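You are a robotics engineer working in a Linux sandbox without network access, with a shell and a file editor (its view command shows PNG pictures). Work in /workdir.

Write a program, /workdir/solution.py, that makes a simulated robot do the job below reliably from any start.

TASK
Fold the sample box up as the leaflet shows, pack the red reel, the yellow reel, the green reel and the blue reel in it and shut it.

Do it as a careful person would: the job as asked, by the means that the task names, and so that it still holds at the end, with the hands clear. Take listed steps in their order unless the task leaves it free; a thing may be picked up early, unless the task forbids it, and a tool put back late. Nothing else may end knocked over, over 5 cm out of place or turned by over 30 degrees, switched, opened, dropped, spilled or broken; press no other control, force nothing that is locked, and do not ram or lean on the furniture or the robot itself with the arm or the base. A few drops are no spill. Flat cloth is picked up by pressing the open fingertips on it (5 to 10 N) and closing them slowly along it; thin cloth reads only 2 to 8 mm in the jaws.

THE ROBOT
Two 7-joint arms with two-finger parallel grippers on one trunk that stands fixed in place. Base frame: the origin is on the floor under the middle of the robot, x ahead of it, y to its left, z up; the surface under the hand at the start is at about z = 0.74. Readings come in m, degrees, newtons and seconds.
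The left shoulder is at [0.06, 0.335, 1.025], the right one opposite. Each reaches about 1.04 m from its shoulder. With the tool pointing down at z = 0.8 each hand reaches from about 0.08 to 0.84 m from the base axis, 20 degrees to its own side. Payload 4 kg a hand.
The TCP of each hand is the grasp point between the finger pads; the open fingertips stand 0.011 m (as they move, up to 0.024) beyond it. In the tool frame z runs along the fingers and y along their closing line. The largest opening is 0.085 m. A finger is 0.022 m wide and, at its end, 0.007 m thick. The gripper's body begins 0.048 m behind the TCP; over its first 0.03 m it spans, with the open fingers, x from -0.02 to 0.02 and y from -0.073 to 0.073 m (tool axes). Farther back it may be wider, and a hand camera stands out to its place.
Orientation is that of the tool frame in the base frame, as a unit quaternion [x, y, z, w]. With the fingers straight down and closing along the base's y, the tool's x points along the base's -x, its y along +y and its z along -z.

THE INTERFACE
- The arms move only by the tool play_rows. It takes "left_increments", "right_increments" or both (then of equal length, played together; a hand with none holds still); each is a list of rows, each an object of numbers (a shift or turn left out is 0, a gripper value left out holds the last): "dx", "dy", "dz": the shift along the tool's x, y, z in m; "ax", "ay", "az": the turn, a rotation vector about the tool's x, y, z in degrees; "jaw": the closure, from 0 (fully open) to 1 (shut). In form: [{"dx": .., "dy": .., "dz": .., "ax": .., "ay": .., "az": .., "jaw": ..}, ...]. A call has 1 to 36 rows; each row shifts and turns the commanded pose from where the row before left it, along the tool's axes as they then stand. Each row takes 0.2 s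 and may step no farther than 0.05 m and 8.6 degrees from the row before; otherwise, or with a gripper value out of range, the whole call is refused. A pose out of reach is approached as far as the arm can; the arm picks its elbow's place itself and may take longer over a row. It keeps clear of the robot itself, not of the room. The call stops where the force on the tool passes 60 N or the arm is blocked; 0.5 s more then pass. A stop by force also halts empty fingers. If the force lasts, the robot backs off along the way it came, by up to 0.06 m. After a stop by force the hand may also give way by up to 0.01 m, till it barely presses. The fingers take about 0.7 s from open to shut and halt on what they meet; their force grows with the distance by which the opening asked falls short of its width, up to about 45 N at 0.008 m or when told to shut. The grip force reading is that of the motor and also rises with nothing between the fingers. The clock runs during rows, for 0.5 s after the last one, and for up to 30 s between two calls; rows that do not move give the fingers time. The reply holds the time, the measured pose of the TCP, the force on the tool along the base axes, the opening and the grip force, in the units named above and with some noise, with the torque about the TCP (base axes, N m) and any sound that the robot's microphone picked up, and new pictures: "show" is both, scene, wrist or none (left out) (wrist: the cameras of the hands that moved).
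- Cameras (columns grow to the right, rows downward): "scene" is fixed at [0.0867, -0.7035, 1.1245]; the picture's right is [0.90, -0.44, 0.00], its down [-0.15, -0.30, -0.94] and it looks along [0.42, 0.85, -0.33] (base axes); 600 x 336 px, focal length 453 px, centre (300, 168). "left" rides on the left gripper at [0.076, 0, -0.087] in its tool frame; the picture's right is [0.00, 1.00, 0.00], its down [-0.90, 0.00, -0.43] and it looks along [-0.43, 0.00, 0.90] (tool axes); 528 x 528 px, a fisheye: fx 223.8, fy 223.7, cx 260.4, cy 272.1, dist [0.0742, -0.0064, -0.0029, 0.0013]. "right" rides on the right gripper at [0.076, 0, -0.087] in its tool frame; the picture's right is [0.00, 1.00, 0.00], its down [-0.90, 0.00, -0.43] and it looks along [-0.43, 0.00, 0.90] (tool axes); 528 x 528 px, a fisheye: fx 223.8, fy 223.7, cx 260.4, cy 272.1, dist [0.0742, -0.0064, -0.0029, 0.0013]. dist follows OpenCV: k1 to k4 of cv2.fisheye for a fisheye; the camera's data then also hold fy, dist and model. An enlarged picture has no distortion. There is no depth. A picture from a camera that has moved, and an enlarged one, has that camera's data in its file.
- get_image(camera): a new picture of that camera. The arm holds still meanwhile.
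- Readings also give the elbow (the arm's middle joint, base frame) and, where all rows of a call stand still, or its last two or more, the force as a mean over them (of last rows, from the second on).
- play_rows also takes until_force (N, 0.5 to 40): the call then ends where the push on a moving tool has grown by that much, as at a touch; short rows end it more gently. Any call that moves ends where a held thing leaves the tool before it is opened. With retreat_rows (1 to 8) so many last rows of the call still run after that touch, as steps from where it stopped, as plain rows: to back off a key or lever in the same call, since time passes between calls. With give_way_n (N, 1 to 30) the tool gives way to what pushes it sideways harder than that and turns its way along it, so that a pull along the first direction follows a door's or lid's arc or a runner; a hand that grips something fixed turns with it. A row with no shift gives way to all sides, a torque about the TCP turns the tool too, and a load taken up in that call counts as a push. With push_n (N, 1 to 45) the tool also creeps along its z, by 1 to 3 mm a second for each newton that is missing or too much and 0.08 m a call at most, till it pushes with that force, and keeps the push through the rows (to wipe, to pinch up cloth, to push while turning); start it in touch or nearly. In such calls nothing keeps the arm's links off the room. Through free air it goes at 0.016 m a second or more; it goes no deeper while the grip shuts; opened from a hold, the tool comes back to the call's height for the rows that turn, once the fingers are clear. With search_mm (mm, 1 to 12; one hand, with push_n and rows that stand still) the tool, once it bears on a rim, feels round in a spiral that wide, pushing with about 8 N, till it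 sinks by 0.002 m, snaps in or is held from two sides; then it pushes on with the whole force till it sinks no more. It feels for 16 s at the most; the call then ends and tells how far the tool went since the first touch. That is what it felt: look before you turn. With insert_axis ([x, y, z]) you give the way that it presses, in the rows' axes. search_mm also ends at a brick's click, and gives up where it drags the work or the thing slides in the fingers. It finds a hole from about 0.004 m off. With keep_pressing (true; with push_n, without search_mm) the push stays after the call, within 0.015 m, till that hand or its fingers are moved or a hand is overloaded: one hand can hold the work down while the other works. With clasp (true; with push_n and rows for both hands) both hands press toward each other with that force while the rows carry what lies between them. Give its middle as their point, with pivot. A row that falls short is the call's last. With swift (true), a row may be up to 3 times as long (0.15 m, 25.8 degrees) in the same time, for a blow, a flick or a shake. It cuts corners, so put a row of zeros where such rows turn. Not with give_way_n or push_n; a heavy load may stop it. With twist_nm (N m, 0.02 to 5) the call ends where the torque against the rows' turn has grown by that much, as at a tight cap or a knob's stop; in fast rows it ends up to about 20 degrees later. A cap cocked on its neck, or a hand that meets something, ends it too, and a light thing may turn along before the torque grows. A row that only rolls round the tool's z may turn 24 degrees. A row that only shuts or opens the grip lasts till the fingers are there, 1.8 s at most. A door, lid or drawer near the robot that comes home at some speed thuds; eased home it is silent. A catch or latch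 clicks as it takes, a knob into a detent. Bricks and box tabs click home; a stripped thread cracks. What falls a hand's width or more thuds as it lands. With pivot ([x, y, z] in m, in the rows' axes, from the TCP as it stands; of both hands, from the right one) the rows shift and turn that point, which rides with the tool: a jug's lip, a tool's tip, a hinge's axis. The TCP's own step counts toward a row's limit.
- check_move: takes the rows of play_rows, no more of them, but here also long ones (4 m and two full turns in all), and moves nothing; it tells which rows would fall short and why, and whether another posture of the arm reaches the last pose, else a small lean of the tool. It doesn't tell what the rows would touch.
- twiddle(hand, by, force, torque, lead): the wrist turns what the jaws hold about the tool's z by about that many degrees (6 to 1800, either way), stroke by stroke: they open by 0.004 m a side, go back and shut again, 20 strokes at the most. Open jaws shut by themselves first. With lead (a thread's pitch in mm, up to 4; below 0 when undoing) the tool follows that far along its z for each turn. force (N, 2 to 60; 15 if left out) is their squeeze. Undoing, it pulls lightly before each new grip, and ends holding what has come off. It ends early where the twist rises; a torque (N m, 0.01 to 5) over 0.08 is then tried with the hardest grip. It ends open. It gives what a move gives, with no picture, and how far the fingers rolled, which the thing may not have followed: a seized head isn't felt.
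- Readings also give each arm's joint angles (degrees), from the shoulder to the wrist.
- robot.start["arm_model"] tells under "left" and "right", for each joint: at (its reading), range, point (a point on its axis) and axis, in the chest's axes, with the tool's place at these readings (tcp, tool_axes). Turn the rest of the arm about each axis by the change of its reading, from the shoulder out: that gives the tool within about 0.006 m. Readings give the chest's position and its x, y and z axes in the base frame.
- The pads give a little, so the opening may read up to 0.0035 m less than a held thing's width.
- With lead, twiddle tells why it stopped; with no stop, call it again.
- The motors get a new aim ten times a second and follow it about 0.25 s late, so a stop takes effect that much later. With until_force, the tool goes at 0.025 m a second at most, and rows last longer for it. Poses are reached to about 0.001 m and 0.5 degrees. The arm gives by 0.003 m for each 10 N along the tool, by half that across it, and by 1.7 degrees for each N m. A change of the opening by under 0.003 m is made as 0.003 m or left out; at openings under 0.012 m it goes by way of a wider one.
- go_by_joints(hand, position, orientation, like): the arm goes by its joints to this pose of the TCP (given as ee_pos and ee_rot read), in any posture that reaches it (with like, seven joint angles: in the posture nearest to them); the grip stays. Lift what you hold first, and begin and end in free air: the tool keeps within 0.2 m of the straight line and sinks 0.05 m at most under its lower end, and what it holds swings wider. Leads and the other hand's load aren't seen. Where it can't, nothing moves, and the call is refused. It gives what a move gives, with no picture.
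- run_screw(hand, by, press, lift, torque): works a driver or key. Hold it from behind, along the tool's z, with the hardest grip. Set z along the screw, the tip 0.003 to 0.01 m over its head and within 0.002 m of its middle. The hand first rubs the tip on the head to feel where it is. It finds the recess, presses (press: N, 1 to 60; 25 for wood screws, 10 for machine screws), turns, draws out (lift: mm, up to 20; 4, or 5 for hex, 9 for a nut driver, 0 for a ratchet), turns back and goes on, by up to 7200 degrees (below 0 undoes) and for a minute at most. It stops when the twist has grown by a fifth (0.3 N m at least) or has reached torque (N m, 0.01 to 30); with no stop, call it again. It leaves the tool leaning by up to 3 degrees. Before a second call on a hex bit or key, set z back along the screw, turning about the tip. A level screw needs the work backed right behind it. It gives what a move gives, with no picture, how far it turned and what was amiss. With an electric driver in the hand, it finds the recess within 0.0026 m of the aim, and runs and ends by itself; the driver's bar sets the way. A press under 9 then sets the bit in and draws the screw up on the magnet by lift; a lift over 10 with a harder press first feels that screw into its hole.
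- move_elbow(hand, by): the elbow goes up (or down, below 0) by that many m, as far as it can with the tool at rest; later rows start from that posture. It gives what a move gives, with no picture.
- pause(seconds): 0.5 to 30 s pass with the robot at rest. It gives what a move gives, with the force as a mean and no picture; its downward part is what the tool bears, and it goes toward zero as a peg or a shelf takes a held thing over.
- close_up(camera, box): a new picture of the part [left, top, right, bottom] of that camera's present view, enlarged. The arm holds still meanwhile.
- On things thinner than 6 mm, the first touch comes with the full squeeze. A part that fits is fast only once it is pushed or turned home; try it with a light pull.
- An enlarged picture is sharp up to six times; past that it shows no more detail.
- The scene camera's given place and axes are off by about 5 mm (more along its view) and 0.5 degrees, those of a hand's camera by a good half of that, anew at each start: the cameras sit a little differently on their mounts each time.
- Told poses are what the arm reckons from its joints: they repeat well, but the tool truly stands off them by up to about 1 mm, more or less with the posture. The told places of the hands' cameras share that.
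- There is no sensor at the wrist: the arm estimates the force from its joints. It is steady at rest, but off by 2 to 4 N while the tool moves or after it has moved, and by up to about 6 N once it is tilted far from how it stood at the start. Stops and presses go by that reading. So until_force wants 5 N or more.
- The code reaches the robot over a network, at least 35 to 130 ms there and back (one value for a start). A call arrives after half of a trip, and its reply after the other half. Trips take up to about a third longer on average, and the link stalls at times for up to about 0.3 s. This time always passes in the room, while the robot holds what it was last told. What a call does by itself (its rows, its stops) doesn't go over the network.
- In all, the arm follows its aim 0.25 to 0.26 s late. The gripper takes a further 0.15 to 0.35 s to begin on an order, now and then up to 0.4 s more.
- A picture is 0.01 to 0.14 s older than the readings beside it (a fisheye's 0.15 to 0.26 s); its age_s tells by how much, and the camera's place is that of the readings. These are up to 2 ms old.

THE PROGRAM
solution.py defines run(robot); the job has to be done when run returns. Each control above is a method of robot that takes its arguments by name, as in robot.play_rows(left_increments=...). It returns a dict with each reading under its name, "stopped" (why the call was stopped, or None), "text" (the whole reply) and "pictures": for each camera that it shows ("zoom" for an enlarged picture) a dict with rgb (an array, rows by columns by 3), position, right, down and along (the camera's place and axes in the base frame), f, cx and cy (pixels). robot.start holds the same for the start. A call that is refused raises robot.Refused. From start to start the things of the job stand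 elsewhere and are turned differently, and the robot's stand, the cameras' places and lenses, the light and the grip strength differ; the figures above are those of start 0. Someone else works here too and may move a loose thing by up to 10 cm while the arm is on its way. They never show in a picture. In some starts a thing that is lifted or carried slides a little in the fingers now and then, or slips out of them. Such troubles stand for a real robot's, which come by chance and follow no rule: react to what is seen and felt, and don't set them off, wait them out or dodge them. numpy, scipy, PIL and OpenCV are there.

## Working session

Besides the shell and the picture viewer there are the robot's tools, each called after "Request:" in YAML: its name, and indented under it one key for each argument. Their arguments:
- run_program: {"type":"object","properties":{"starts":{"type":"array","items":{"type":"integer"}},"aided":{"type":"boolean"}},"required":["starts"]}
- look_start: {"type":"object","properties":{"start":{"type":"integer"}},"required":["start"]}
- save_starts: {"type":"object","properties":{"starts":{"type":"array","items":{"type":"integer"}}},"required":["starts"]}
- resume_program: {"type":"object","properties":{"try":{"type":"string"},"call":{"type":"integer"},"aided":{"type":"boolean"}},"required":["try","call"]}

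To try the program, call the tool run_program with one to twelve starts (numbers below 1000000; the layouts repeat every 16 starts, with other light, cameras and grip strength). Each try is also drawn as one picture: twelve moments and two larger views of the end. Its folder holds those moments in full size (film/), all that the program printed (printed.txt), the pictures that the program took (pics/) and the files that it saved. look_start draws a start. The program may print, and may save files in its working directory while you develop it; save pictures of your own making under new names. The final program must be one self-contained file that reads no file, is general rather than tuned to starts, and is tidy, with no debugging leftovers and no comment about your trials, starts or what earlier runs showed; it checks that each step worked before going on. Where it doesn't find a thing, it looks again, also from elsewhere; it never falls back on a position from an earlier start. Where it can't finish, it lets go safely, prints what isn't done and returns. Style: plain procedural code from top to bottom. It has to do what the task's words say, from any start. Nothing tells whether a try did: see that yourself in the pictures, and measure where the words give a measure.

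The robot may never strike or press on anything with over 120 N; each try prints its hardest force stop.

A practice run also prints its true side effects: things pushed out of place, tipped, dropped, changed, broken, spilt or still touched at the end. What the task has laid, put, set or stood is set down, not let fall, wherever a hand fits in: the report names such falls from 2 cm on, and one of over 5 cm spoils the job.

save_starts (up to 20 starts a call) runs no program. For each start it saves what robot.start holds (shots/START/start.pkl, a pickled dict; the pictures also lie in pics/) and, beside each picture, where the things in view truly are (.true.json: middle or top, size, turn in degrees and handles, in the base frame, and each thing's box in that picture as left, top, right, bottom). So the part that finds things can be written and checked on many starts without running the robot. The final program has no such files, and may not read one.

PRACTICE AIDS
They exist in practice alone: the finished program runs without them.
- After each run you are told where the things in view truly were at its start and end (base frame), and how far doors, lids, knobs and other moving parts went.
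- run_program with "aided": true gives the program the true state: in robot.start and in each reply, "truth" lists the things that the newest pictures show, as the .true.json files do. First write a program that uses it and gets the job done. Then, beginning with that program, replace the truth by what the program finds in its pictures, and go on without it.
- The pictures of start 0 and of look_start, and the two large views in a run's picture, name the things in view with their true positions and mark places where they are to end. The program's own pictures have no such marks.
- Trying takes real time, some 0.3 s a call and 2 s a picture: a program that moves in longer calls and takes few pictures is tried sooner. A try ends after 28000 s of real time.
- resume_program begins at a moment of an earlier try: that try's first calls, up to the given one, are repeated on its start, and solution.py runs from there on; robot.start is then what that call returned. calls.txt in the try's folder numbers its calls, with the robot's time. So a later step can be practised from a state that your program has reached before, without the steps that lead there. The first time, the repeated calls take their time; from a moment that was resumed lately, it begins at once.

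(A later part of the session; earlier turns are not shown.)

```bash
cd /workdir && cat src/d_job.py
```

```text
# ---------------------------------------------------------------- finding the box

def safe_height():
    """How high the fingertips must be to pass over the box as it stands."""
    return max(100, 40 + max(folded(name, rim(name, 50)[0], S.angles)[:, 2].max() for name in PANELS))


def overview(yaws):
    """Views of both hands from high over the box, at each of these yaws."""
    views = []
    for yaw in yaws:
        travel(max(safe_height(), 170), left=(30, 200, yaw, OPEN), right=(30, -80, yaw, OPEN))
        views += [snap(hand) for hand in HANDS]
    return views


def survey(attempt):
    """Find the flat blank and the reels, and how the cameras sit on their mounts."""
    S.mounts = {hand: np.zeros(6) for hand in HANDS}
    search_box([snap(hand) for hand in HANDS], 280, 60 + 30 * attempt)
    views = overview((0, 180))
    search_box(views, 160, 20)
    S.surveyed = fit_box(views, (12, 6, 3), calibrate=True) > 0.7
    S.reels = find_reels(views)
    dump("survey", views)  #DEV
    say_fit("survey")  #DEV
    say_reels(S.reels)  #DEV


def look(*hands):
    """Follow the box with these hands' cameras. Gives how far it was from where it was thought to be."""
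    views, before = [snap(hand) for hand in hands], S.box
    dump("look", views)  #DEV
    if not locate_box(views):
        raise Setback("the box was not seen")
    say_fit("look")  #DEV
    return np.linalg.norm(to_box(to_base([[0, 300, 0], [0, -150, 0]], before)) - [[0, 300, 0], [0, -150, 0]], axis=1).max()


def view_from(u, v, yaw=0):
    """The left camera's view from over (u, v)."""
    u, v = [u, v] + 76 * unit(yaw)
    travel(safe_height() + 30, left=(u, v, yaw, OPEN), right=(60, min(v - 280, -200), None, OPEN))
    view = snap("left")
    dump("inspect", [view])  #DEV
    return view


def inspect(v, names):
    """Look down on the box from over v, and measure the named creases. Gives the least of their angles."""
    view = view_from(0, v)
    for _ in range(2):
        for name in names:
            S.angles[name] = crease_angle(view, name, np.arange(-10, 120, 1.0))
        if not locate_box([view]):
            raise Setback("the box was not seen")
    say_fit("inspect", names)  #DEV
    return min(S.angles[name] for name in names)


def inspect_shape(u, v, yaw, shapes):
    """Look at the box from over (u, v), and tell by its outline which of the shapes it has."""
    view = view_from(u, v, yaw)
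    for _ in range(2):
        choose_shape(view, shapes)
        if not locate_box([view]):
            raise Setback("the box was not seen")
    say_fit("shape", shapes[0])  #DEV


# ---------------------------------------------------------------- folding

def clear_of_reels(u, choices):
    """The first v among the choices with room for the fingertips at u, else the roomiest."""
    reels = [to_box(reel)[:2] for reel in S.reels.values()]
    return max(choices, key=lambda v: min([np.hypot(u - reel[0], v - reel[1]) for reel in reels] + [50]))


def take_places(worker, work, grip, yaws, lean, toward, newtons=42, path=None):
    """One hand holds the box down at the grip; the worker waits over its work, and both check the place."""
    holder = other(worker)
    poses = {worker: path or [pose(*work, 0, yaws[0]), pose(*np.add(work, grip) / 2, 0, yaws[0])],
             holder: [pose(*grip, 0, yaws[1], lean * share, toward, OPEN) for share in (0.5, 1)]}
    travel(safe_height(), poses, **{worker: (*work, yaws[0], 0), holder: (*grip, yaws[1], OPEN)})
    if look(*HANDS) > 25:
        raise Setback("the box has moved")
    press(holder, *grip, yaws[1], lean, toward, newtons)


def crack(hand, crease, outward, length, yaw, bite=16, arc=(12, 24, 36, 48)):
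    """Start a flat panel: push against its free edge and lift it by friction till the crease gives."""
    holder, held = other(hand), S.aim[other(hand)]
    move(**{hand: stroke(crease, outward, yaw, [(length + 5, z) for z in (70, 8, 3, -0.7)])})
    places = [(length - bite * share, -0.7 - 0.9 * share) for share in (0, 1 / 3, 2 / 3, 1, 1)]
    places += [unit(angle) * [length - bite, length - 0.6 * bite] for angle in arc]
    shares = [0, 1 / 3, 2 / 3, 1, 1] + [unit(angle)[0] for angle in arc]
    against = flat(outward + S.box[3]) * 0.4 * bite
    move(**{hand: stroke(crease, outward, yaw, places), holder: [shifted(held, against * share) for share in shares]})
    say("crack", hand)  #DEV
    move(**{hand: stroke(crease, outward, yaw, [(length + 5, 0.7 * length * unit(arc[-1])[1])]), holder: [held]})


def bend(hand, crease, outward, length, yaw, peak, radius):
    """Push a started panel over to the peak angle and keep it there, so that the crease takes a set."""
    def on_face(angle):
        c, s = unit(angle)
        return radius * c + CARD / 2 * s, CARD / 2 * (1 - c) + radius * s

    places = [(length + 5, 70)] if fingertips(hand)[2] > 70 else []
    places += [(length + 3, 0.5), (length - 1, 0.3), (length - 5, 0.3)]
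    for angle in range(15, 91, 10):
        c, s = unit(angle)
        bite, drop = np.interp(angle, [15, 50, 80], [8, 6, 3]), np.interp(angle, [15, 50, 80], [7, 8, 14])
        places.append((length * c + 1.5 * s - bite, min(1.5 + length * s - 1.5 * c - drop, radius + 1.5)))
    places += [on_face(angle) for angle in np.linspace(95, peak, 6)]
    move(**{hand: stroke(crease, outward, yaw, places + places[-1:])})
    aimed = peak
    for _ in range(4):
        *place, z = fingertips(hand)
        beyond = (np.array(place) - crease) @ unit(outward) - TIP
        reached = np.degrees(np.arctan2(z - CARD / 2, beyond) + CARD / 2 / radius)
        log("   reached %.0f aimed %.0f" % (reached, aimed))  #DEV
        if reached > peak - 2.5:
            break
        aimed = min(aimed + peak - reached, peak + 30)
        move(**{hand: stroke(crease, outward, yaw, [on_face(aimed)] * 5)})
    say("bend%d" % peak, hand)  #DEV
    wait(9)
    places = [on_face(angle) for angle in np.linspace(aimed, 70, 8)] + [(24, radius + 1.5), (24, 75)]
    move(**{hand: stroke(crease, outward, yaw, places)})
    say(" rel", hand)  #DEV


def fold_panel(name, hand, crease, yaw, peak):
    """Fold a side, a wing or the flap; it springs back to about 0.6 of the peak."""
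    _, _, outward, outline = PANELS[name]
    length = np.max((np.array(outline) - crease) @ unit(outward))
    if S.angles[name] < 20:
        crack(hand, crease, outward, length, yaw)
    bend(hand, crease, outward, length, yaw, peak, 0.7 * length)
    S.angles[name] = 0.6 * peak


def take_half(sign, work, grip, worker):
    """Take places for work on the far or near half. The hands swap if the usual one can't reach. Gives the worker."""
    def longest_stretch(worker):
        return max(stretch(worker, pose(*work, 0, 0)), stretch(other(worker), pose(*grip, 0, 0, 10, 90 + 90 * sign)))

    if longest_stretch(worker) > max(REACH, longest_stretch(other(worker))):
        worker = other(worker)
    take_places(worker, work, grip, (90 + 90 * sign, 90 - 90 * sign), 10, 90 + 90 * sign)
    return worker


def pull_nearer():
    """Slide a blank that lies out of reach toward the robot, by its far edge."""
    distance = min(stretch("right", pose(151, -30, 0, 0)) - REACH + 10, 70 - S.pulled)
    if distance < 15:
        return
    v = clear_of_reels(151, (75, 60, 45))
    travel(left=(100, v, 180, OPEN), right=(60, -220, None, OPEN))
    look(*HANDS)
    move(left=stroke((134, v), 0, 180, [(6, 60, 20), (6, 8, 20), (6, 0, 20), (0, 0, 20)], OPEN))
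    S.pulled += distance
    move(step=8, left=stroke((134, v), 0, 180, [(-distance, 0, 20), (8 - distance, 3, 20), (8 - distance, 60, 20)], OPEN))
    say("pulled", "left")  #DEV
    S.box = np.append(to_base([-distance, 0, 0]), S.box[3])


def fold_side(side, peak):
    sign = SIDES[side]
    choices = sorted((0, -18, 18, -35, 35), key=lambda v: max(stretch("right", pose(151 * sign, v, 0, 0)), REACH - 10))
    v = clear_of_reels(151 * sign, choices)
    hand = take_half(sign, (151 * sign, v), (-45 * sign, v), "right" if sign > 0 else "left")
    fold_panel(side + " side", hand, (86.5 * sign, v), 90 + 90 * sign, peak)


def swing_ear(hand, sign, end, peak):
    """Push an ear round its upright crease to the peak angle and keep it there."""
    def on_face(angle, z=14):
        c, s = unit(angle)
        corner = [np.interp(angle, [0, 90], [94, 87.5]), 88.4]
        u, v = corner + 36 * np.array([-s, c]) + np.array([c, s]) * (CARD / 2 + TIP * abs(c) + 9.5 * abs(s))
        return pose(sign * u, ENDS[end] * v, z, 90 + 90 * sign)

    move(**{hand: [on_face(-55, 80), on_face(-55)] + [on_face(angle) for angle in (*np.linspace(-40, peak, 16), peak)]})
    say("ear", hand)  #DEV
    wait(10)
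    move(**{hand: [on_face(angle) for angle in np.linspace(peak, 70, 6)] + [on_face(70, 80)]})
    say(" rel", hand)  #DEV


def fold_ear(side, end, peak):
    """Fold an ear in; that leans its side outward, so after the second ear the side is pressed upright again."""
    sign = SIDES[side]
    usual = "left" if end == "back" else "right"
    hand = take_half(sign, (131 * sign, 102 * ENDS[end]), (-45 * sign, 0), usual)
    swing_ear(hand, sign, end, peak)
    S.angles[f"{side} {end} ear"] = 90
    if min(S.angles[f"{side} {end} ear"] for end in ENDS) > 45:
        crease, outward, yaw = (86.5 * sign, 0), 90 - 90 * sign, 90 + 90 * sign
        move(**{hand: stroke(crease, outward, yaw, [(14, 80), (14, 38), (-1, 38), (-1, 38)])})
        wait(8)
        move(**{hand: stroke(crease, outward, yaw, [(5, 38), (14, 38), (14, 80)])})
        say("upright", hand)  #DEV


def fold_sides(attempt):
    if max(S.angles.values()) < 20:
        pull_nearer()
    for side in SIDES:
        if S.angles[side + " side"] < 84:
            fold_side(side, 151 + attempt)


def sides_are_up():
    return inspect(0, ["far side", "near side"]) >= 84


def fold_ears(attempt):
    for side, end in (("near", "back"), ("far", "back"), ("near", "front"), ("far", "front")):
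        if S.angles[f"{side} {end} ear"] < 75:
            fold_ear(side, end, 149 + 4 * attempt)


def ears_are_in():
    return inspect(0, ["far side", "near side"] + [f"{side} {end} ear" for side in SIDES for end in ENDS]) >= 75


def fold_front_wall(attempt):
    """Raise the front wall, roll its inner wall over the ears and push its tabs home."""
    crease, length = (0, -91.5), 101.5
    take_places("right", (0, -209), (0, 45), (-90, 270), 25, 90, 44)
    crack("right", crease, 270, length, -90, bite=13, arc=(7, 14, 21))
    places = [(length + 4, 0.5), (length - 5, 0.3)]
    places += [((length - 5) * c + 1.5 * s, (length - 3) * s - 7) for c, s in map(unit, range(15, 86, 10))]
    move(right=stroke(crease, 270, -90, places))
    say("up", "right")  #DEV
    places = [(-3.5 - 38 * s + 1.5 * c, 51 + 38 * c + 1.5 * s) for c, s in map(unit, (10, 20, 30, 40, 50, 60, 70, 78))]
    move(right=stroke(crease, 270, -90, places))
    say("roll", "right")  #DEV

    anchor, S.clicks = fingertips("left"), 0

    def inside(*places):
        """Move the right fingertips, while the left hand pulls back what the box has given."""
        given = (fingertips("left") - anchor)[1]
        back = (np.clip(given, -1.5, 1.5) - given) * flat(90 + S.box[3])
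        move(right=stroke((0, 0), 90, -90, places), left=[shifted(S.aim["left"], back)] * len(places))
        say("inside L(%.1f %.1f F%.0f %.0f)" % (*(fingertips("left") - anchor)[1:], *(force("left") @ rot(UP, S.box[3]))[1:]), "right")  #DEV
        S.clicks += S.reply["text"].count("click")

    for angle, radius in ((0, 21), (15, 23), (30, 26), (45, 32), (55, 40)):
        c, s = unit(angle)
        inside((-85 + radius * c - 0.5 * s, 50 - radius * s - 1.5 * c))
    inside((-61, 10), (-61, 3))
    for place in ((-70, 3.3), (-76, 3.5), (-80, 4.5), (-84, 6, -2), (-88, 8.5, -5), (-92, 11, -8)):
        inside(place)
    for further in (0, 2, 4, 6):
        for v, z in ((-95, 13), (-91, 13), (-91, 5)):
            inside((v - further, z, -8))
        inside(*[(-86, 6, -8)] * 4)
        if S.clicks >= 2:
            break
    inside((-82, 6, -8))
    inside((-76, 6), (-70, 8))
    inside((-70, 65), (-99, 65), (-99, 54))
    inside((-99, 48), (-99, 44), (-99, 40), (-99, 37))
    wait(15)
    inside((-99, 46), (-99, 50), (-99, 54), (-99, 80))


def front_wall_is_locked():
    names = ("front wall", "wall top", "inner wall")
    shapes = [(90, 90, 90), (80, 75, 95), (65, 65, 75), (51, 54, 63), (37, 12, 10), (15, 12, 10), (2, 6, 6)]
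    inspect_shape(0, 0, 0, [dict(zip(names, shape)) for shape in shapes])
    return S.angles["front wall"] == 90


def pull_lid_in():
    """Slide the tray along its length till the lid is within the right hand's reach and well on the table."""
    for distance in range(0, 81, 10):
        reached = stretch("right", pose(50, 240 - distance, 0, 0)) < REACH
        if reached and to_base([-40, 195 - distance, 0])[0] > S.box[0] - 110:
            break
    if distance == 0:
        return
    travel(left=(0, 240, None, OPEN), right=(0, -50, -90, 0))
    look("right")
    move(right=[pose(0, -55, 70, -90), pose(0, -55, 22, -90), pose(0, -70, 22, -90)])
    move(step=10, right=[pose(0, v - distance, z, -90) for v, z in ((-74, 22), (-64, 22), (-60, 70))])
    S.box = np.append(to_base([0, -distance, 0]), S.box[3])


def fold_wing(side, peak):
    sign = SIDES[side]
    v = clear_of_reels(140 * sign, (205, 220, 235, 250))
    hand = take_half(sign, (140 * sign, v), (-50 * sign, v), "left" if sign > 0 else "right")
    fold_panel(side + " wing", hand, (82 * sign, v), 90 + 90 * sign, peak)


def fold_flap(peak):
    take_places("left", (0, 371), (0, 205), (270, 90), 14, 270)
    fold_panel("flap", "left", (0, 312.6), 270, peak)


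def fold_lid_parts(attempt):
    """The wings must lean inward to enter the box; the flap must spring outward to hold the lid shut."""
    if attempt == 0:
        pull_lid_in()
    for side in SIDES:
        if S.angles[side + " wing"] < 90:
            fold_wing(side, 160 + 2 * attempt)
    if S.angles["flap"] < 62:
        fold_flap(127)


def lid_parts_are_up():
    inspect(250, ["far wing", "near wing", "flap"])
    return min(S.angles["far wing"], S.angles["near wing"]) >= 90 and S.angles["flap"] >= 62


def astride_wing(sign, angle, width, back=0):
    """The left hand's pose astride a wing, with the back wall at an angle."""
    axes = rot(flat(S.box[3]), angle) @ rot(flat(S.box[3] + 90), -6 * sign) @ pose(0, 0, 0, 90, 30, 90)[1]
    return to_base(folded("back wall", [79 * sign, 220, 32], {"back wall": angle})) - axes[:, 2] * back, axes, width


def behind_lid(angle, gap=0):
    """The left hand's pose behind the flap's crease, with the back wall at an angle and the lid in line with it."""
    _, v, z = folded("back wall", [0, 312.6, 0], {"back wall": angle})
    return stroke((0, 0), 90, 180, [(v + gap, z - 13)])[0]


def lift_lid(sign):
    """Pinch a wing and lift the lid by it. A push would start the lid's own crease instead of the back wall's."""
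    move(left=[astride_wing(sign, 0, 40, back) for back in (70, 30, 0, 0)])
    move(left=[astride_wing(sign, 0, 0)])
    say("pinch", "left")  #DEV
    if not 1 < measured("left")[2] < 6:
        raise Setback("the wing is not in the fingers")
    move(left=[astride_wing(sign, angle, 0) for angle in (3, 7, 12, 18, 25, 32, 39, 46, 53, 60, 60)])
    say("swing", "left")  #DEV
    wait(10)
    move(left=[astride_wing(sign, angle, 0) for angle in (53, 46, 39, 32)])
    move(left=[astride_wing(sign, 32, 30)] * 4 + [astride_wing(sign, 32, 30, 70)])
    S.angles["back wall"] = 20
    say("open", "left")  #DEV


def fold_back_wall(attempt):
    sign = 1 if stretch("left", astride_wing(1, 60, 0)) < REACH else -1
    grip, yaw = (-35 * sign, 0), 90 - 90 * sign
    if S.angles["back wall"] < 12:
        take_places("left", (79 * sign, 220), grip, (90, yaw), 10, yaw + 180, 35,
                    [astride_wing(sign, angle, 0) for angle in (0, 20, 40, 60)])
        lift_lid(sign)
        if inspect(180, ["back wall"]) < 12:
            raise Setback("the back wall has not started")
    angles = np.linspace(S.angles["back wall"] - 5, 91, 12)
    take_places("left", (0, 350), grip, (180, yaw), 10, yaw + 180, 35, [behind_lid(angle) for angle in angles[::2]])
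    move(left=[behind_lid(angles[0], 25)] + [behind_lid(angle) for angle in angles])
    say("wall up", "left")  #DEV
    wait(10)
    move(left=[behind_lid(angle) for angle in np.linspace(91, 30, 9)] + [behind_lid(30, 25)])
    S.angles["back wall"] = 38
    say(" rel", "left")  #DEV


def back_wall_is_up():
    """Nothing holds the back wall till the lid is shut, so it sinks back to less than half way."""
    return inspect(180, ["back wall"]) >= 29


# ---------------------------------------------------------------- packing

def look_for_reel(colour):
    """Look over the table, from one place after another, till the reel is seen."""
    for u, yaw in ((100, 180), (0, 0), (170, 140), (-60, 180)):
        travel(max(safe_height(), 200), left=(u, 190, yaw, OPEN), right=(u, -110, -yaw, OPEN))
        views = [snap(hand) for hand in HANDS]
        dump("reels", views, colour)  #DEV
        locate_box(views)
        found = find_reels(views)
        say_reels(found)  #DEV
        S.reels.update(found)
        if colour in found:
            return
    raise Unfinished(f"the {colour} reel was not found")


def is_packed(colour):
    return colour in S.reels and np.abs(to_box(S.reels[colour])[:2]).max() < 50


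def at_reel(u, v, z, toward, lean, width=2 * REEL_RADIUS):
    """The pose with the fingers round a reel whose underside is at z, leaning away from the hand's camera."""
    return pose(u, v, z + 3 + TIP * unit(lean)[1], toward, lean, toward, width)


def pick_reel(colour):
    """Take the reel in the nearer hand. Gives the hand, the direction of its lean, and the lean."""
    u, v, _ = to_box(S.reels[colour])
    hand = min(HANDS, key=lambda hand: stretch(hand, pose(u, v, 0, 0)))
    toward = bearing(to_box(S.shoulders[hand]) - [u, v, 0])
    least = int(np.interp(u, [190, 240], [0, 12]))
    lean = next((lean for lean in range(least, 40) if stretch(hand, at_reel(u, v, 75, toward, lean)) < REACH + 10), 40)
    travel(safe_height(), {hand: [at_reel(u, v, 0, toward, lean)]},
           **{hand: (min(u, 110), v, toward, 72), other(hand): (0, 330 if hand == "right" else -330, None, OPEN)})
    move(**{hand: [at_reel(u, v, 75, toward, lean, 72)] * 3})
    view = snap(hand)
    dump("reel", [view], colour)  #DEV
    found = find_reels([view])
    say_reels(found)  #DEV
    if colour not in found or np.linalg.norm(found[colour] - S.reels[colour]) > 25:
        raise Setback(f"the {colour} reel is not where it was")
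    S.reels[colour] = found[colour]
    u, v, _ = to_box(found[colour])
    grip = at_reel(u, v, CARD * (max(abs(u), abs(v)) < 80), toward, lean)
    move(step=25, **{hand: [shifted(grip, z * UP, 72) for z in (40, 0, 0)]})
    move(**{hand: [shifted(grip, 0, 40)]})
    say("grip %s lean%d" % (colour, lean), hand)  #DEV
    check_hold(hand)
    return hand, toward, lean


def holds_reel(hand):
    return S.aim[hand][2] < 45 and abs(measured(hand)[2] - 2 * REEL_RADIUS) < 5


def check_hold(hand):
    if not holds_reel(hand):
        raise Setback("the reel is not in the fingers")


def carry(hand, poses):
    move(step=25, carrying=True, **{hand: [shifted(goal, 0, 40) for goal in poses]})
    say("carry", hand)  #DEV
    check_hold(hand)


def pack_reel(colour):
    """Carry the reel low, round the raised lid and over the side, and set it down with the fingers across its corner."""
    hand, toward, lean = pick_reel(colour)
    u, v, _ = to_box(S.reels.pop(colour))
    sign, entry = np.sign(u), np.clip(v, -30, 10)
    if max(abs(u), abs(v)) < 80:
        carry(hand, [at_reel(u, v, 32, toward, lean)])
    else:
        route = [(u, v), (sign * max(abs(u), 175), v), (sign * 175, entry)]
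        carry(hand, [at_reel(*place, 30, toward, lean) for place in route])
        look(*HANDS)
        carry(hand, [at_reel(sign * 135, entry, 62, toward, lean), at_reel(sign * 30, 0, 64, toward, lean / 3)])
    inward, kept = bearing(-np.array(REEL_SPOTS[colour])), min(lean, 15)
    spot = np.array(REEL_SPOTS[colour]) * (1 + kept / 170)
    down = at_reel(*spot, CARD + 0.5 + REEL_RADIUS * unit(lean - kept)[1], inward, kept)
    carry(hand, [at_reel(0, 0, z, toward, 0) for z in (to_box(S.aim[hand][0])[2] - 23, 32 + 0.4 * lean)])
    turned = at_reel(0, 0, 32 + 0.4 * lean, inward, 0)
    take_posture(hand, turned, best_swing(hand, [turned, down]))
    carry(hand, [shifted(down, z * UP) for z in (28, 8, 0, 0)])
    move(**{hand: [shifted(down, 0, 66)]})
    move(**{hand: [shifted(down, 60 * UP, 66)] + [at_reel(0, 0, 110, inward, 0, OPEN)] * 3})
    view = snap(hand)
    dump("packed", [view], colour)  #DEV
    locate_box([view])
    S.reels.update(find_reels([view]))
    say_reels(S.reels)  #DEV
    if not is_packed(colour):
        raise Setback(f"the {colour} reel is not seen in the box")


def pack_reels(attempt):
    S.reels = {}
    for colour in REEL_SPOTS:
        if colour not in S.reels:
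            look_for_reel(colour)
        if not is_packed(colour):
            pack_reel(colour)


def reels_are_packed():
    view = view_from(0, 0)
    if not locate_box([view]):
        raise Setback("the box was not seen")
    S.reels = find_reels([view])
    say_reels(S.reels)  #DEV
    return all(is_packed(colour) for colour in REEL_SPOTS)


# ---------------------------------------------------------------- shutting

def on_lid(angle):
    """The left hand's pose on the outside of the lid, with the back wall up and the lid at an angle."""
    _, v, z = folded("lid", [0, 139.7 + np.interp(angle, [10, 50], [157, 115]), 0], {"back wall": 90, "lid": angle})
    return stroke((0, 0), 90, 180, [(v, z)])[0]


def at_front(*places):
    """The right hand's poses, leaning out, with its fingertips' inner edge at (v, z)."""
    return stroke((0, 0), 270, 90, [(-v, z, -25) for v, z in places], 70)


def lower_lid():
    """Pin the front wall, push the back wall up again and bring the lid down till the wings have entered."""
    angles = np.linspace(S.angles["back wall"] - 5, 89, 9)
    press("right", 0, -97, 90, 25, 270, 16, level=47, width=70)
    move(left=[behind_lid(angles[0], 25)] + [behind_lid(angle) for angle in angles])
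    say("wall up", "left")  #DEV
    move(left=[on_lid(angle) for angle in (10, 20, 30, 38, 45, 55)])
    S.angles.update({"back wall": 88, "lid": 55})
    say("lid55", "left")  #DEV
    let_up()


def tuck_flap():
    """Push the flap's edge in behind the front wall as the lid comes down."""
    move(right=at_front((-118, 66)))
    move(left=[on_lid(angle) for angle in (S.angles["lid"] - 5, 65, 73)])
    move(right=at_front((-105, 60), (-97, 57), (-90, 55), (-84, 54.5), (-79, 54.5), (-75, 54.5)))
    say("guide", "right")  #DEV
    move(left=[on_lid(angle) for angle in (76, 79, 82)])
    say("lid82", "left")  #DEV
    move(right=at_front((-90, 58), (-110, 80), (-160, 130)))


def shut_lid(attempt):
    started = S.angles["lid"] > 40
    work = {"left": [on_lid(angle) for angle in (10, 50, 90)], "right": at_front((-86, 55)) + [pose(0, -97, 55, 90, 12, 270)]}
    travel(safe_height(), work, left=(0, 100 if started else 340, 180, 0), right=(0, -190 if started else -60, 90, 70))
    if look(*HANDS) > 25:
        raise Setback("the box has moved")
    if not started:
        lower_lid()
    if S.angles["lid"] < 80:
        tuck_flap()
    move(left=[on_lid(angle) for angle in (82, 85, 88, 90, 92, 94, 96)])
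    say("home", "left")  #DEV
    wait(10)
    move(step=5, left=[shifted(S.aim["left"], 25 * UP)])
    S.angles.update({"back wall": 88, "lid": 70, "flap": 85})


def lid_is_shut():
    shapes = [{"back wall": 88, "lid": angle} for angle in range(92, 30, -4)]
    inspect_shape(-80, -20, 90, shapes + [{"back wall": angle, "lid": 0} for angle in range(25, 90, 5)])
    return S.angles["lid"] >= 88


# ---------------------------------------------------------------- the job

def let_go():
    """Set down or release whatever is in the fingers, and draw the hands back."""
    let_up()
    for hand in HANDS:
        if holds_reel(hand):
            for _ in range(4):
                S.reply = S.robot.play_rows(until_force=8, **{hand + "_increments": [row(S.aim[hand], shifted(S.aim[hand], -20 * UP))]})
                S.aim = {**S.aim, hand: (*measured(hand)[:2], S.aim[hand][2])}
                if S.reply["stopped"]:
                    break
        width = np.clip(measured(hand)[2] + 12, 15, OPEN)
        back = -S.aim[hand][1][:, 2] * 50 * (fingertips(hand)[2] < safe_height() - 20)
        move(**{hand: [shifted(S.aim[hand], 0, width)] * 4 + [shifted(S.aim[hand], back, width)]})


def recover():
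    """After a setback: let go and find the box anew."""
    for yaw in (0, 180, 90, 0):
        try:
            let_go()
            if not S.surveyed or locate_box(overview((yaw,))):
                return
        except Setback as trouble:
            print(trouble)
    raise Unfinished("the box was lost from sight")


def persist(act, check, tries):
    """Do a step, again if need be, till its check is passed."""
    for attempt in range(tries + 1):
        try:
            if attempt and check():
                return
            if attempt < tries:
                act(attempt)
        except Setback as trouble:
            print("setback:", trouble)
            log("SETBACK", trouble)  #DEV
            recover()
    raise Unfinished("a step kept failing")


def run(robot):
    S.robot, S.reply = robot, robot.start
    S.aim = {hand: (*measured(hand)[:2], OPEN) for hand in HANDS}
    chest, chest_axes = np.array(robot.start["chest position"]), np.array(robot.start["chest axes"])
    S.shoulders = {hand: 1000 * (chest + robot.start["arm_model"][hand]["point"][1] @ chest_axes) for hand in HANDS}
    S.box = np.array([450.0, 0.0, TABLE, 0.0])
    S.angles = dict.fromkeys(PANELS, 0.0)
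    S.pressing, S.surveyed, S.pulled = {}, False, 0
    steps = [("find the blank", survey, lambda: S.surveyed, 4),
             ("fold the sides up", fold_sides, sides_are_up, 6),
             ("fold the ears in", fold_ears, ears_are_in, 5),
             ("lock the front wall", fold_front_wall, front_wall_is_locked, 5),
             ("fold the lid's wings and flap", fold_lid_parts, lid_parts_are_up, 6),
             ("raise the back wall", fold_back_wall, back_wall_is_up, 4),
             ("pack the reels", pack_reels, reels_are_packed, 12),
             ("shut the lid", shut_lid, lid_is_shut, 5)]
    steps = dev_steps(steps)  #DEV
    try:
        while steps:
            dev_stage(steps[0][1])  #DEV
            persist(*steps[0][1:])
            steps.pop(0)
        print("The box is folded, packed and shut.")
        log("DONE", {ABBR[n]: a for n, a in TRUE.items() if n != "box"})  #DEV
    except Unfinished as reason:
        log("UNFINISHED", reason)  #DEV
        print(f"Stopped: {reason}. Not done: " + "; ".join(step[0] for step in steps))
        try:
            let_go()
        except Setback as trouble:
            print(trouble)
```

```bash
cd /workdir && cat src/z_dev.py; cat lg; ls
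```

```text
import pickle, os, time
VERBOSE=False
SHORT={'right side':'far side','left side':'near side','right front ear':'far front ear','left front ear':'near front ear','right back ear':'far back ear','left back ear':'near back ear','front wall':'front wall','wall top':'wall top','inner wall':'inner wall','back wall':'back wall','lid':'lid','lid flap':'flap','right lid wing':'far wing','left lid wing':'near wing'}
ABBR={n:''.join(w[0] for w in n.split()).upper() for n in SHORT.values()}; ABBR.update({'far wing':'FWG','near wing':'NWG','lid':'LID','flap':'FLAP'})
TRUE={}; LAST={}; THINGS={}
def arm_at(hand, joints):
    """The TCP, the tool's axes, and how far the elbow is swung outward from straight up, at these joint angles."""
    model, chest = S.robot.start["arm_model"][hand], np.array(S.robot.start["chest axes"]).T
    axes, origin, points = chest, np.array(S.robot.start["chest position"]), []
    for at, point, axis, angle in zip(model["at"], model["point"], model["axis"], joints):
        points.append(origin + axes @ point)
        axes = axes @ rot(axis, angle - at)
        origin = points[-1] - axes @ point
    upper, line = points[3] - points[1], points[5] - points[1]
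    outward = np.cross(UP, line) * (1 if hand == "left" else -1)
    upward = np.cross(line, np.cross(UP, line)) / np.linalg.norm(line)
    swing = np.degrees(np.arctan2(upper @ outward, upper @ upward))
    return 1000 * (origin + axes @ model["tcp"]), axes @ np.array(model["tool_axes"]).T, swing


def log(*a):
    with open('log.txt','a') as f: print(*a,file=f)
def note_truth(r):
    for t in r.get('truth',[]):
        THINGS[t['name']]=t
        n=t['name'][11:]
        if t['name'].startswith('sample box') and n in SHORT: TRUE[SHORT[n]]=t['now']
        if t['name']=='sample box': TRUE['box']=np.array([*(np.array(t['centre'])*1000),t['yaw']])
def changes():
    s=''
    for n,a in TRUE.items():
        if n=='box':
            if n not in LAST or np.abs(a-LAST[n]).max()>1.1: s+=' box(%.0f %.0f %.0f %.0f)'%tuple(a); LAST[n]=a
        elif abs(a-LAST.get(n,0))>=1.5: s+=' %s=%.0f'%(ABBR[n],a); LAST[n]=a
    return s
def say(tag,h):
    r=S.reply; w=r[h+'_gripper_width']*1000
    log('%s %s(%.1f %.1f %.1f) F(%.0f %.0f %.0f) j6=%.0f sw=%.0f'%(tag,h[0].upper(),*fingertips(h),*(force(h)@rot(UP,S.box[3])),r[h+'_joint angles'][5],arm_at(h,r[h+'_joint angles'])[2])+(' w%.0f'%w if 1.5<w<80 else '')+changes())
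def say_fit(tag,names=()):
    e=S.box-TRUE.get('box',S.box)
    log('%s fit %d/%d %.2f err(%.1f %.1f %.1f)'%(tag,*S.last_fit,e[0],e[1],e[3]),' '.join('%s:%.0f/%.0f'%(ABBR[n],S.angles[n],TRUE.get(n,-99)) for n in names),changes())
def say_reels(found):
    log('   reels',' '.join('%s(%.0f %.0f)'%(c[0],*to_box(p)[:2])+('e(%.1f %.1f)'%tuple(p[:2]-1000*np.array(THINGS[c+' reel']['centre'][:2])) if c+' reel' in THINGS else '') for c,p in found.items()))
def note(r):
    note_truth(r)
    extra=[l for l in r['text'].split('\n') if not l.startswith(('t:','left_','right_','chest','left joints','right joints','stops so','picture','scene','left:','right:','truth')) and 'as much as was asked' not in l and l.strip()]
    if extra: log('   #t%.0f'%r['t'],[e[:170] for e in extra])
DUMPS=[0]
def dump(kind,views,extra=None):
    DUMPS[0]+=1
    pickle.dump(dict(kind=kind,extra=extra,pics=[(v.hand,v.lens) for v in views],box=S.box,angles=dict(S.angles),mounts=dict(S.mounts),true=dict(TRUE),things=dict(THINGS)),open('d%03d_%s.pkl'%(DUMPS[0],kind),'wb'))
def dev_stage(step):
    log('==',step.__name__,'t=%.0f'%S.reply['t'])
    pickle.dump({k:v for k,v in vars(S).items() if k not in('robot','reply')},open('state_%s.pkl'%step.__name__,'wb'))
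def dev_steps(steps):
    names=[s[1].__name__ for s in steps]
    if RESUME:
        vars(S).update(pickle.loads(RESUME[1])); steps=steps[names.index(RESUME[0]):]; names=names[names.index(RESUME[0]):]
    return steps[:names.index(UNTIL)+1] if UNTIL else steps
#!/bin/bash
cat $(ls -d /workdir/runs/* | tail -1)/log.txt
dev
lg
mk
mk2
mont.py
pics
runs
shots
solution.py
src
start0
t1.py
t2.py
t3.py
t4.py
t5.py
ta.py
tb.py
tc.py
tr.py
tv1.py
tv3.py
```

Request:
resume_program:
  try: "057_start0"
  call: 321
  aided: true

```text
start 0: the program ran to its end; ended at 825 s after 26 calls; force stops 0; side effects: none; picture: runs/058_start0/film.png
truly, at the start (base frame, m): sample box middle [0.367, -0.054, 0.741], turned 9.0 degrees; red reel middle [0.508, 0.183, 0.751], turned 90.0 degrees; sample box inside top [0.366, -0.052, 0.743], turned 9.0 degrees; yellow reel middle [0.581, 0.046, 0.751], turned -98.0 degrees; green reel middle [0.58, -0.049, 0.751], turned 155.0 degrees; blue reel middle [0.583, -0.174, 0.751], turned 90.0 degrees; sample box right back ear middle [0.457, 0.078, 0.741], turned to 0.0 degrees (shut 90.0, open 0.0); sample box right lid wing middle [0.428, 0.189, 0.741], turned to 0.0 degrees (shut 90.0, open 0.0); sample box right front ear middle [0.495, -0.152, 0.741], turned to -0.0 degrees (shut 90.0, open 0.0); sample box inner wall middle [0.394, -0.222, 0.741], turned to 0.0 degrees (shut 90.0, open 0.0); sample box wall top middle [0.39, -0.195, 0.741], turned to -0.0 degrees (shut 90.0, open 0.0); sample box front wall middle [0.385, -0.168, 0.741], turned to -0.0 degrees (shut 90.0, open 0.0); sample box right side middle [0.476, -0.036, 0.741], turned to 0.0 degrees (shut 90.0, open 0.0); sample box lid middle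 [0.33, 0.169, 0.741], turned to 0.0 degrees (shut 90.0, open 0.0); sample box back wall middle [0.348, 0.06, 0.741], turned to -0.0 degrees (shut 90.0, open 0.0); box leaflet middle [0.768, 0.021, 0.873], turned -93.0 degrees
truly, at the end (base frame, m): sample box middle [0.366, -0.055, 0.741], turned 9.0 degrees; sample box inside top [0.366, -0.053, 0.743], turned 9.0 degrees; sample box left lid wing middle [0.286, -0.063, 0.769], turned to 95.4 degrees (shut 90.0, open 0.0); sample box lid middle [0.365, -0.048, 0.787], turned to 94.0 degrees (shut 90.0, open 0.0); sample box left side middle [0.281, -0.068, 0.766], turned to 91.4 degrees (shut 90.0, open 0.0); sample box back wall middle [0.352, 0.037, 0.766], turned to 87.5 degrees (shut 90.0, open 0.0); sample box wall top middle [0.38, -0.142, 0.789], turned to 90.8 degrees (shut 90.0, open 0.0); alcohol bottle middle [0.325, -0.345, 0.783], turned -90.0 degrees; sample box front wall middle [0.381, -0.145, 0.766], turned to 89.4 degrees (shut 90.0, open 0.0); sample box inner wall middle [0.38, -0.138, 0.766], turned to 88.3 degrees (shut 90.0, open 0.0); sample box lid flap middle [0.379, -0.134, 0.765], turned to 85.7 degrees (shut 90.0, open 0.0); sample box right lid wing middle [0.445, -0.038, 0.769], turned to 95.3 degrees (shut 90.0, open 0.0); sample box right side middle [0.451, -0.041, 0.766], turned to 91.1 degrees (shut 90.0, open 0.0); teal caddy middle [0.495, -0.415, 0.753], turned -90.0 degrees; needle case middle [0.325, -0.415, 0.775], turned -90.0 degrees; grease pot middle [0.26, -0.379, 0.763], turned -90.0 degrees
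truly, parts that move: sample box right back ear turns from 90 (shut) to 0 (open) degrees: 0 at the start, 0 to 89.5 on the way, 89.5 at the end; sample box right lid wing turns from 90 (shut) to 0 (open) degrees: 0 at the start, 0 to 96.1 on the way, 95.3 at the end; sample box right front ear turns from 90 (shut) to 0 (open) degrees: -0 at the start, -0 to 90 on the way, 89.6 at the end; sample box inner wall turns from 90 (shut) to 0 (open) degrees: 0 at the start, 0 to 88.3 on the way, 88.3 at the end; sample box wall top turns from 90 (shut) to 0 (open) degrees: -0 at the start, -0 to 91.5 on the way, 90.8 at the end; sample box front wall turns from 90 (shut) to 0 (open) degrees: -0 at the start, -0 to 90.5 on the way, 89.4 at the end; sample box right side turns from 90 (shut) to 0 (open) degrees: 0 at the start, 0 to 91.3 on the way, 91.1 at the end; sample box lid turns from 90 (shut) to 0 (open) degrees: 0 at the start, -1.2 to 94 on the way, 94 at the end
The box is folded, packed and shut.
```

```bash
cd /workdir && ./lg; ls runs/058_start0 runs/058_start0/film
```

```text
== shut_lid t=752
look fit 439/457 0.58 err(0.8 -1.7 0.3)   box(367 -55 741 9) FLAP=73 WT=92 IW=88 FW=89 NWG=95 FWG=95 NFE=90 FFE=90 NS=91 FS=91
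press R(0.6 -96.7 47.2) F(-2 -0 17) j6=34 sw=-0 w72 FBE=87
wall up L(0.0 107.4 209.0) F(-1 3 0) j6=70 sw=33 LID=7
lid55 L(0.3 9.5 116.5) F(-1 1 2) j6=64 sw=37 LID=53
   #t790 ['stopped in row 2 (right hand): the held thing left the tool; the commanded pose is now the measured one']
guide R(0.2 -88.1 50.9) F(-1 -7 3) j6=34 sw=-0 w70 FLAP=86 LID=69 BW=90
lid82 L(0.4 -9.9 68.6) F(1 1 5) j6=59 sw=36 FLAP=104 LID=80
home L(0.2 -13.2 46.2) F(-0 2 15) j6=56 sw=37 FLAP=89 LID=92
shape fit 260/260 0.50 err(-0.7 -1.0 -0.0) BW:88/88 LID:92/94  FLAP=86 LID=94 FBE=90 BW=88 NBE=90
DONE {'FLAP': 85.7, 'WT': 90.8, 'LID': 94.0, 'IW': 88.3, 'FW': 89.4, 'NWG': 95.4, 'FWG': 95.3, 'NFE': 89.6, 'FFE': 89.6, 'NS': 91.4, 'FS': 91.1, 'FBE': 89.5, 'BW': 87.5, 'NBE': 89.5}
runs/058_start0:
calls.txt
d001_look.pkl
d002_inspect.pkl
film
film.png
log.txt
pics
printed.txt
solution.py
state_shut_lid.pkl

runs/058_start0/film:
00_491s.png
01_518s.png
02_550s.png
03_579s.png
04_611s.png
05_644s.png
06_644s.png
07_678s.png
08_714s.png
09_752s.png
10_793s.png
11_825s.png
```

View /workdir/runs/058_start0/film.png

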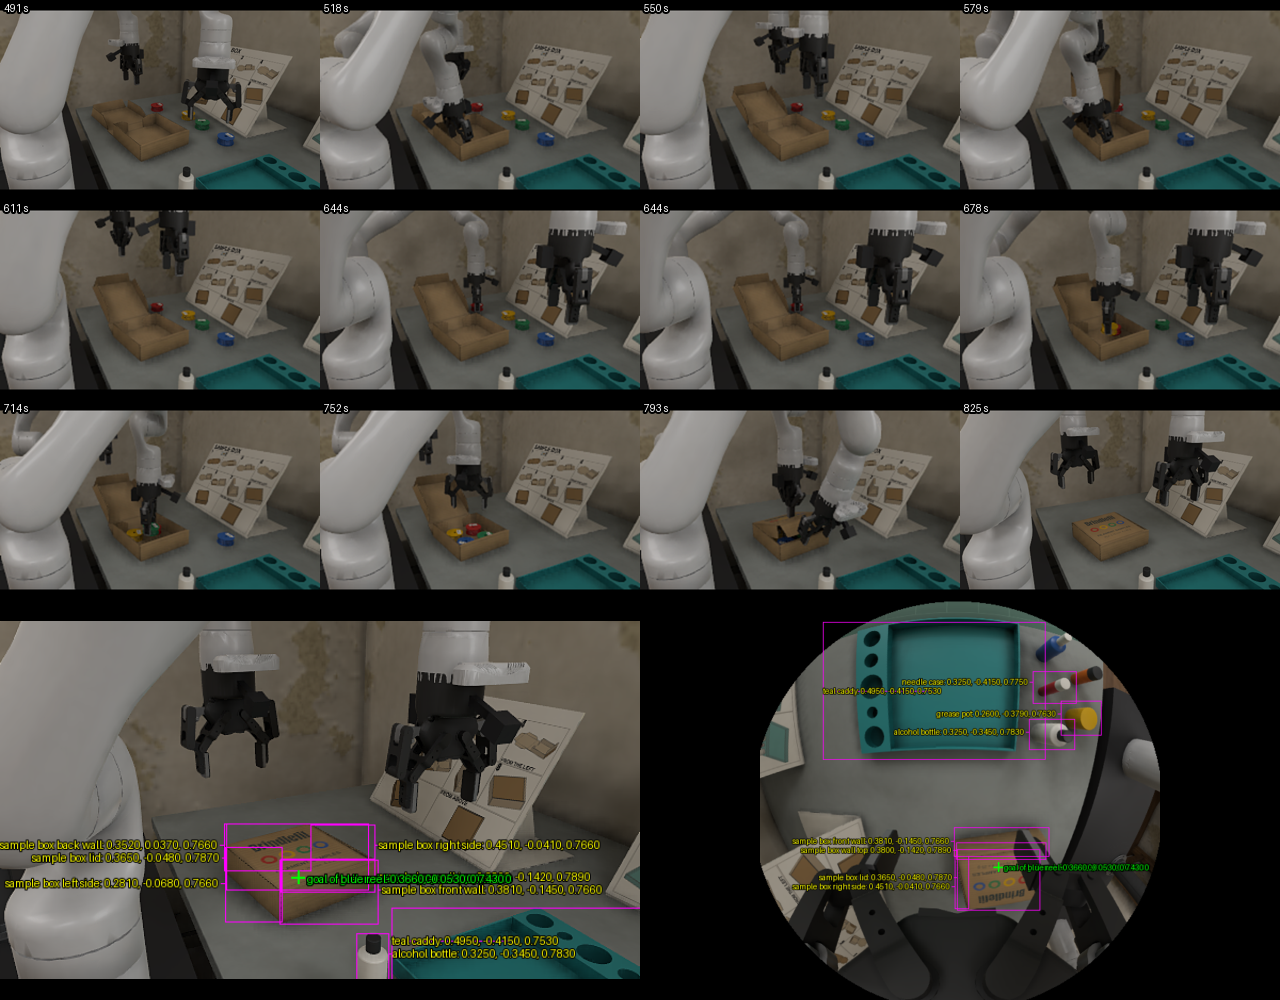

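```bash
cd /workdir && ./mk2 dev
```

```text
(no output)
```

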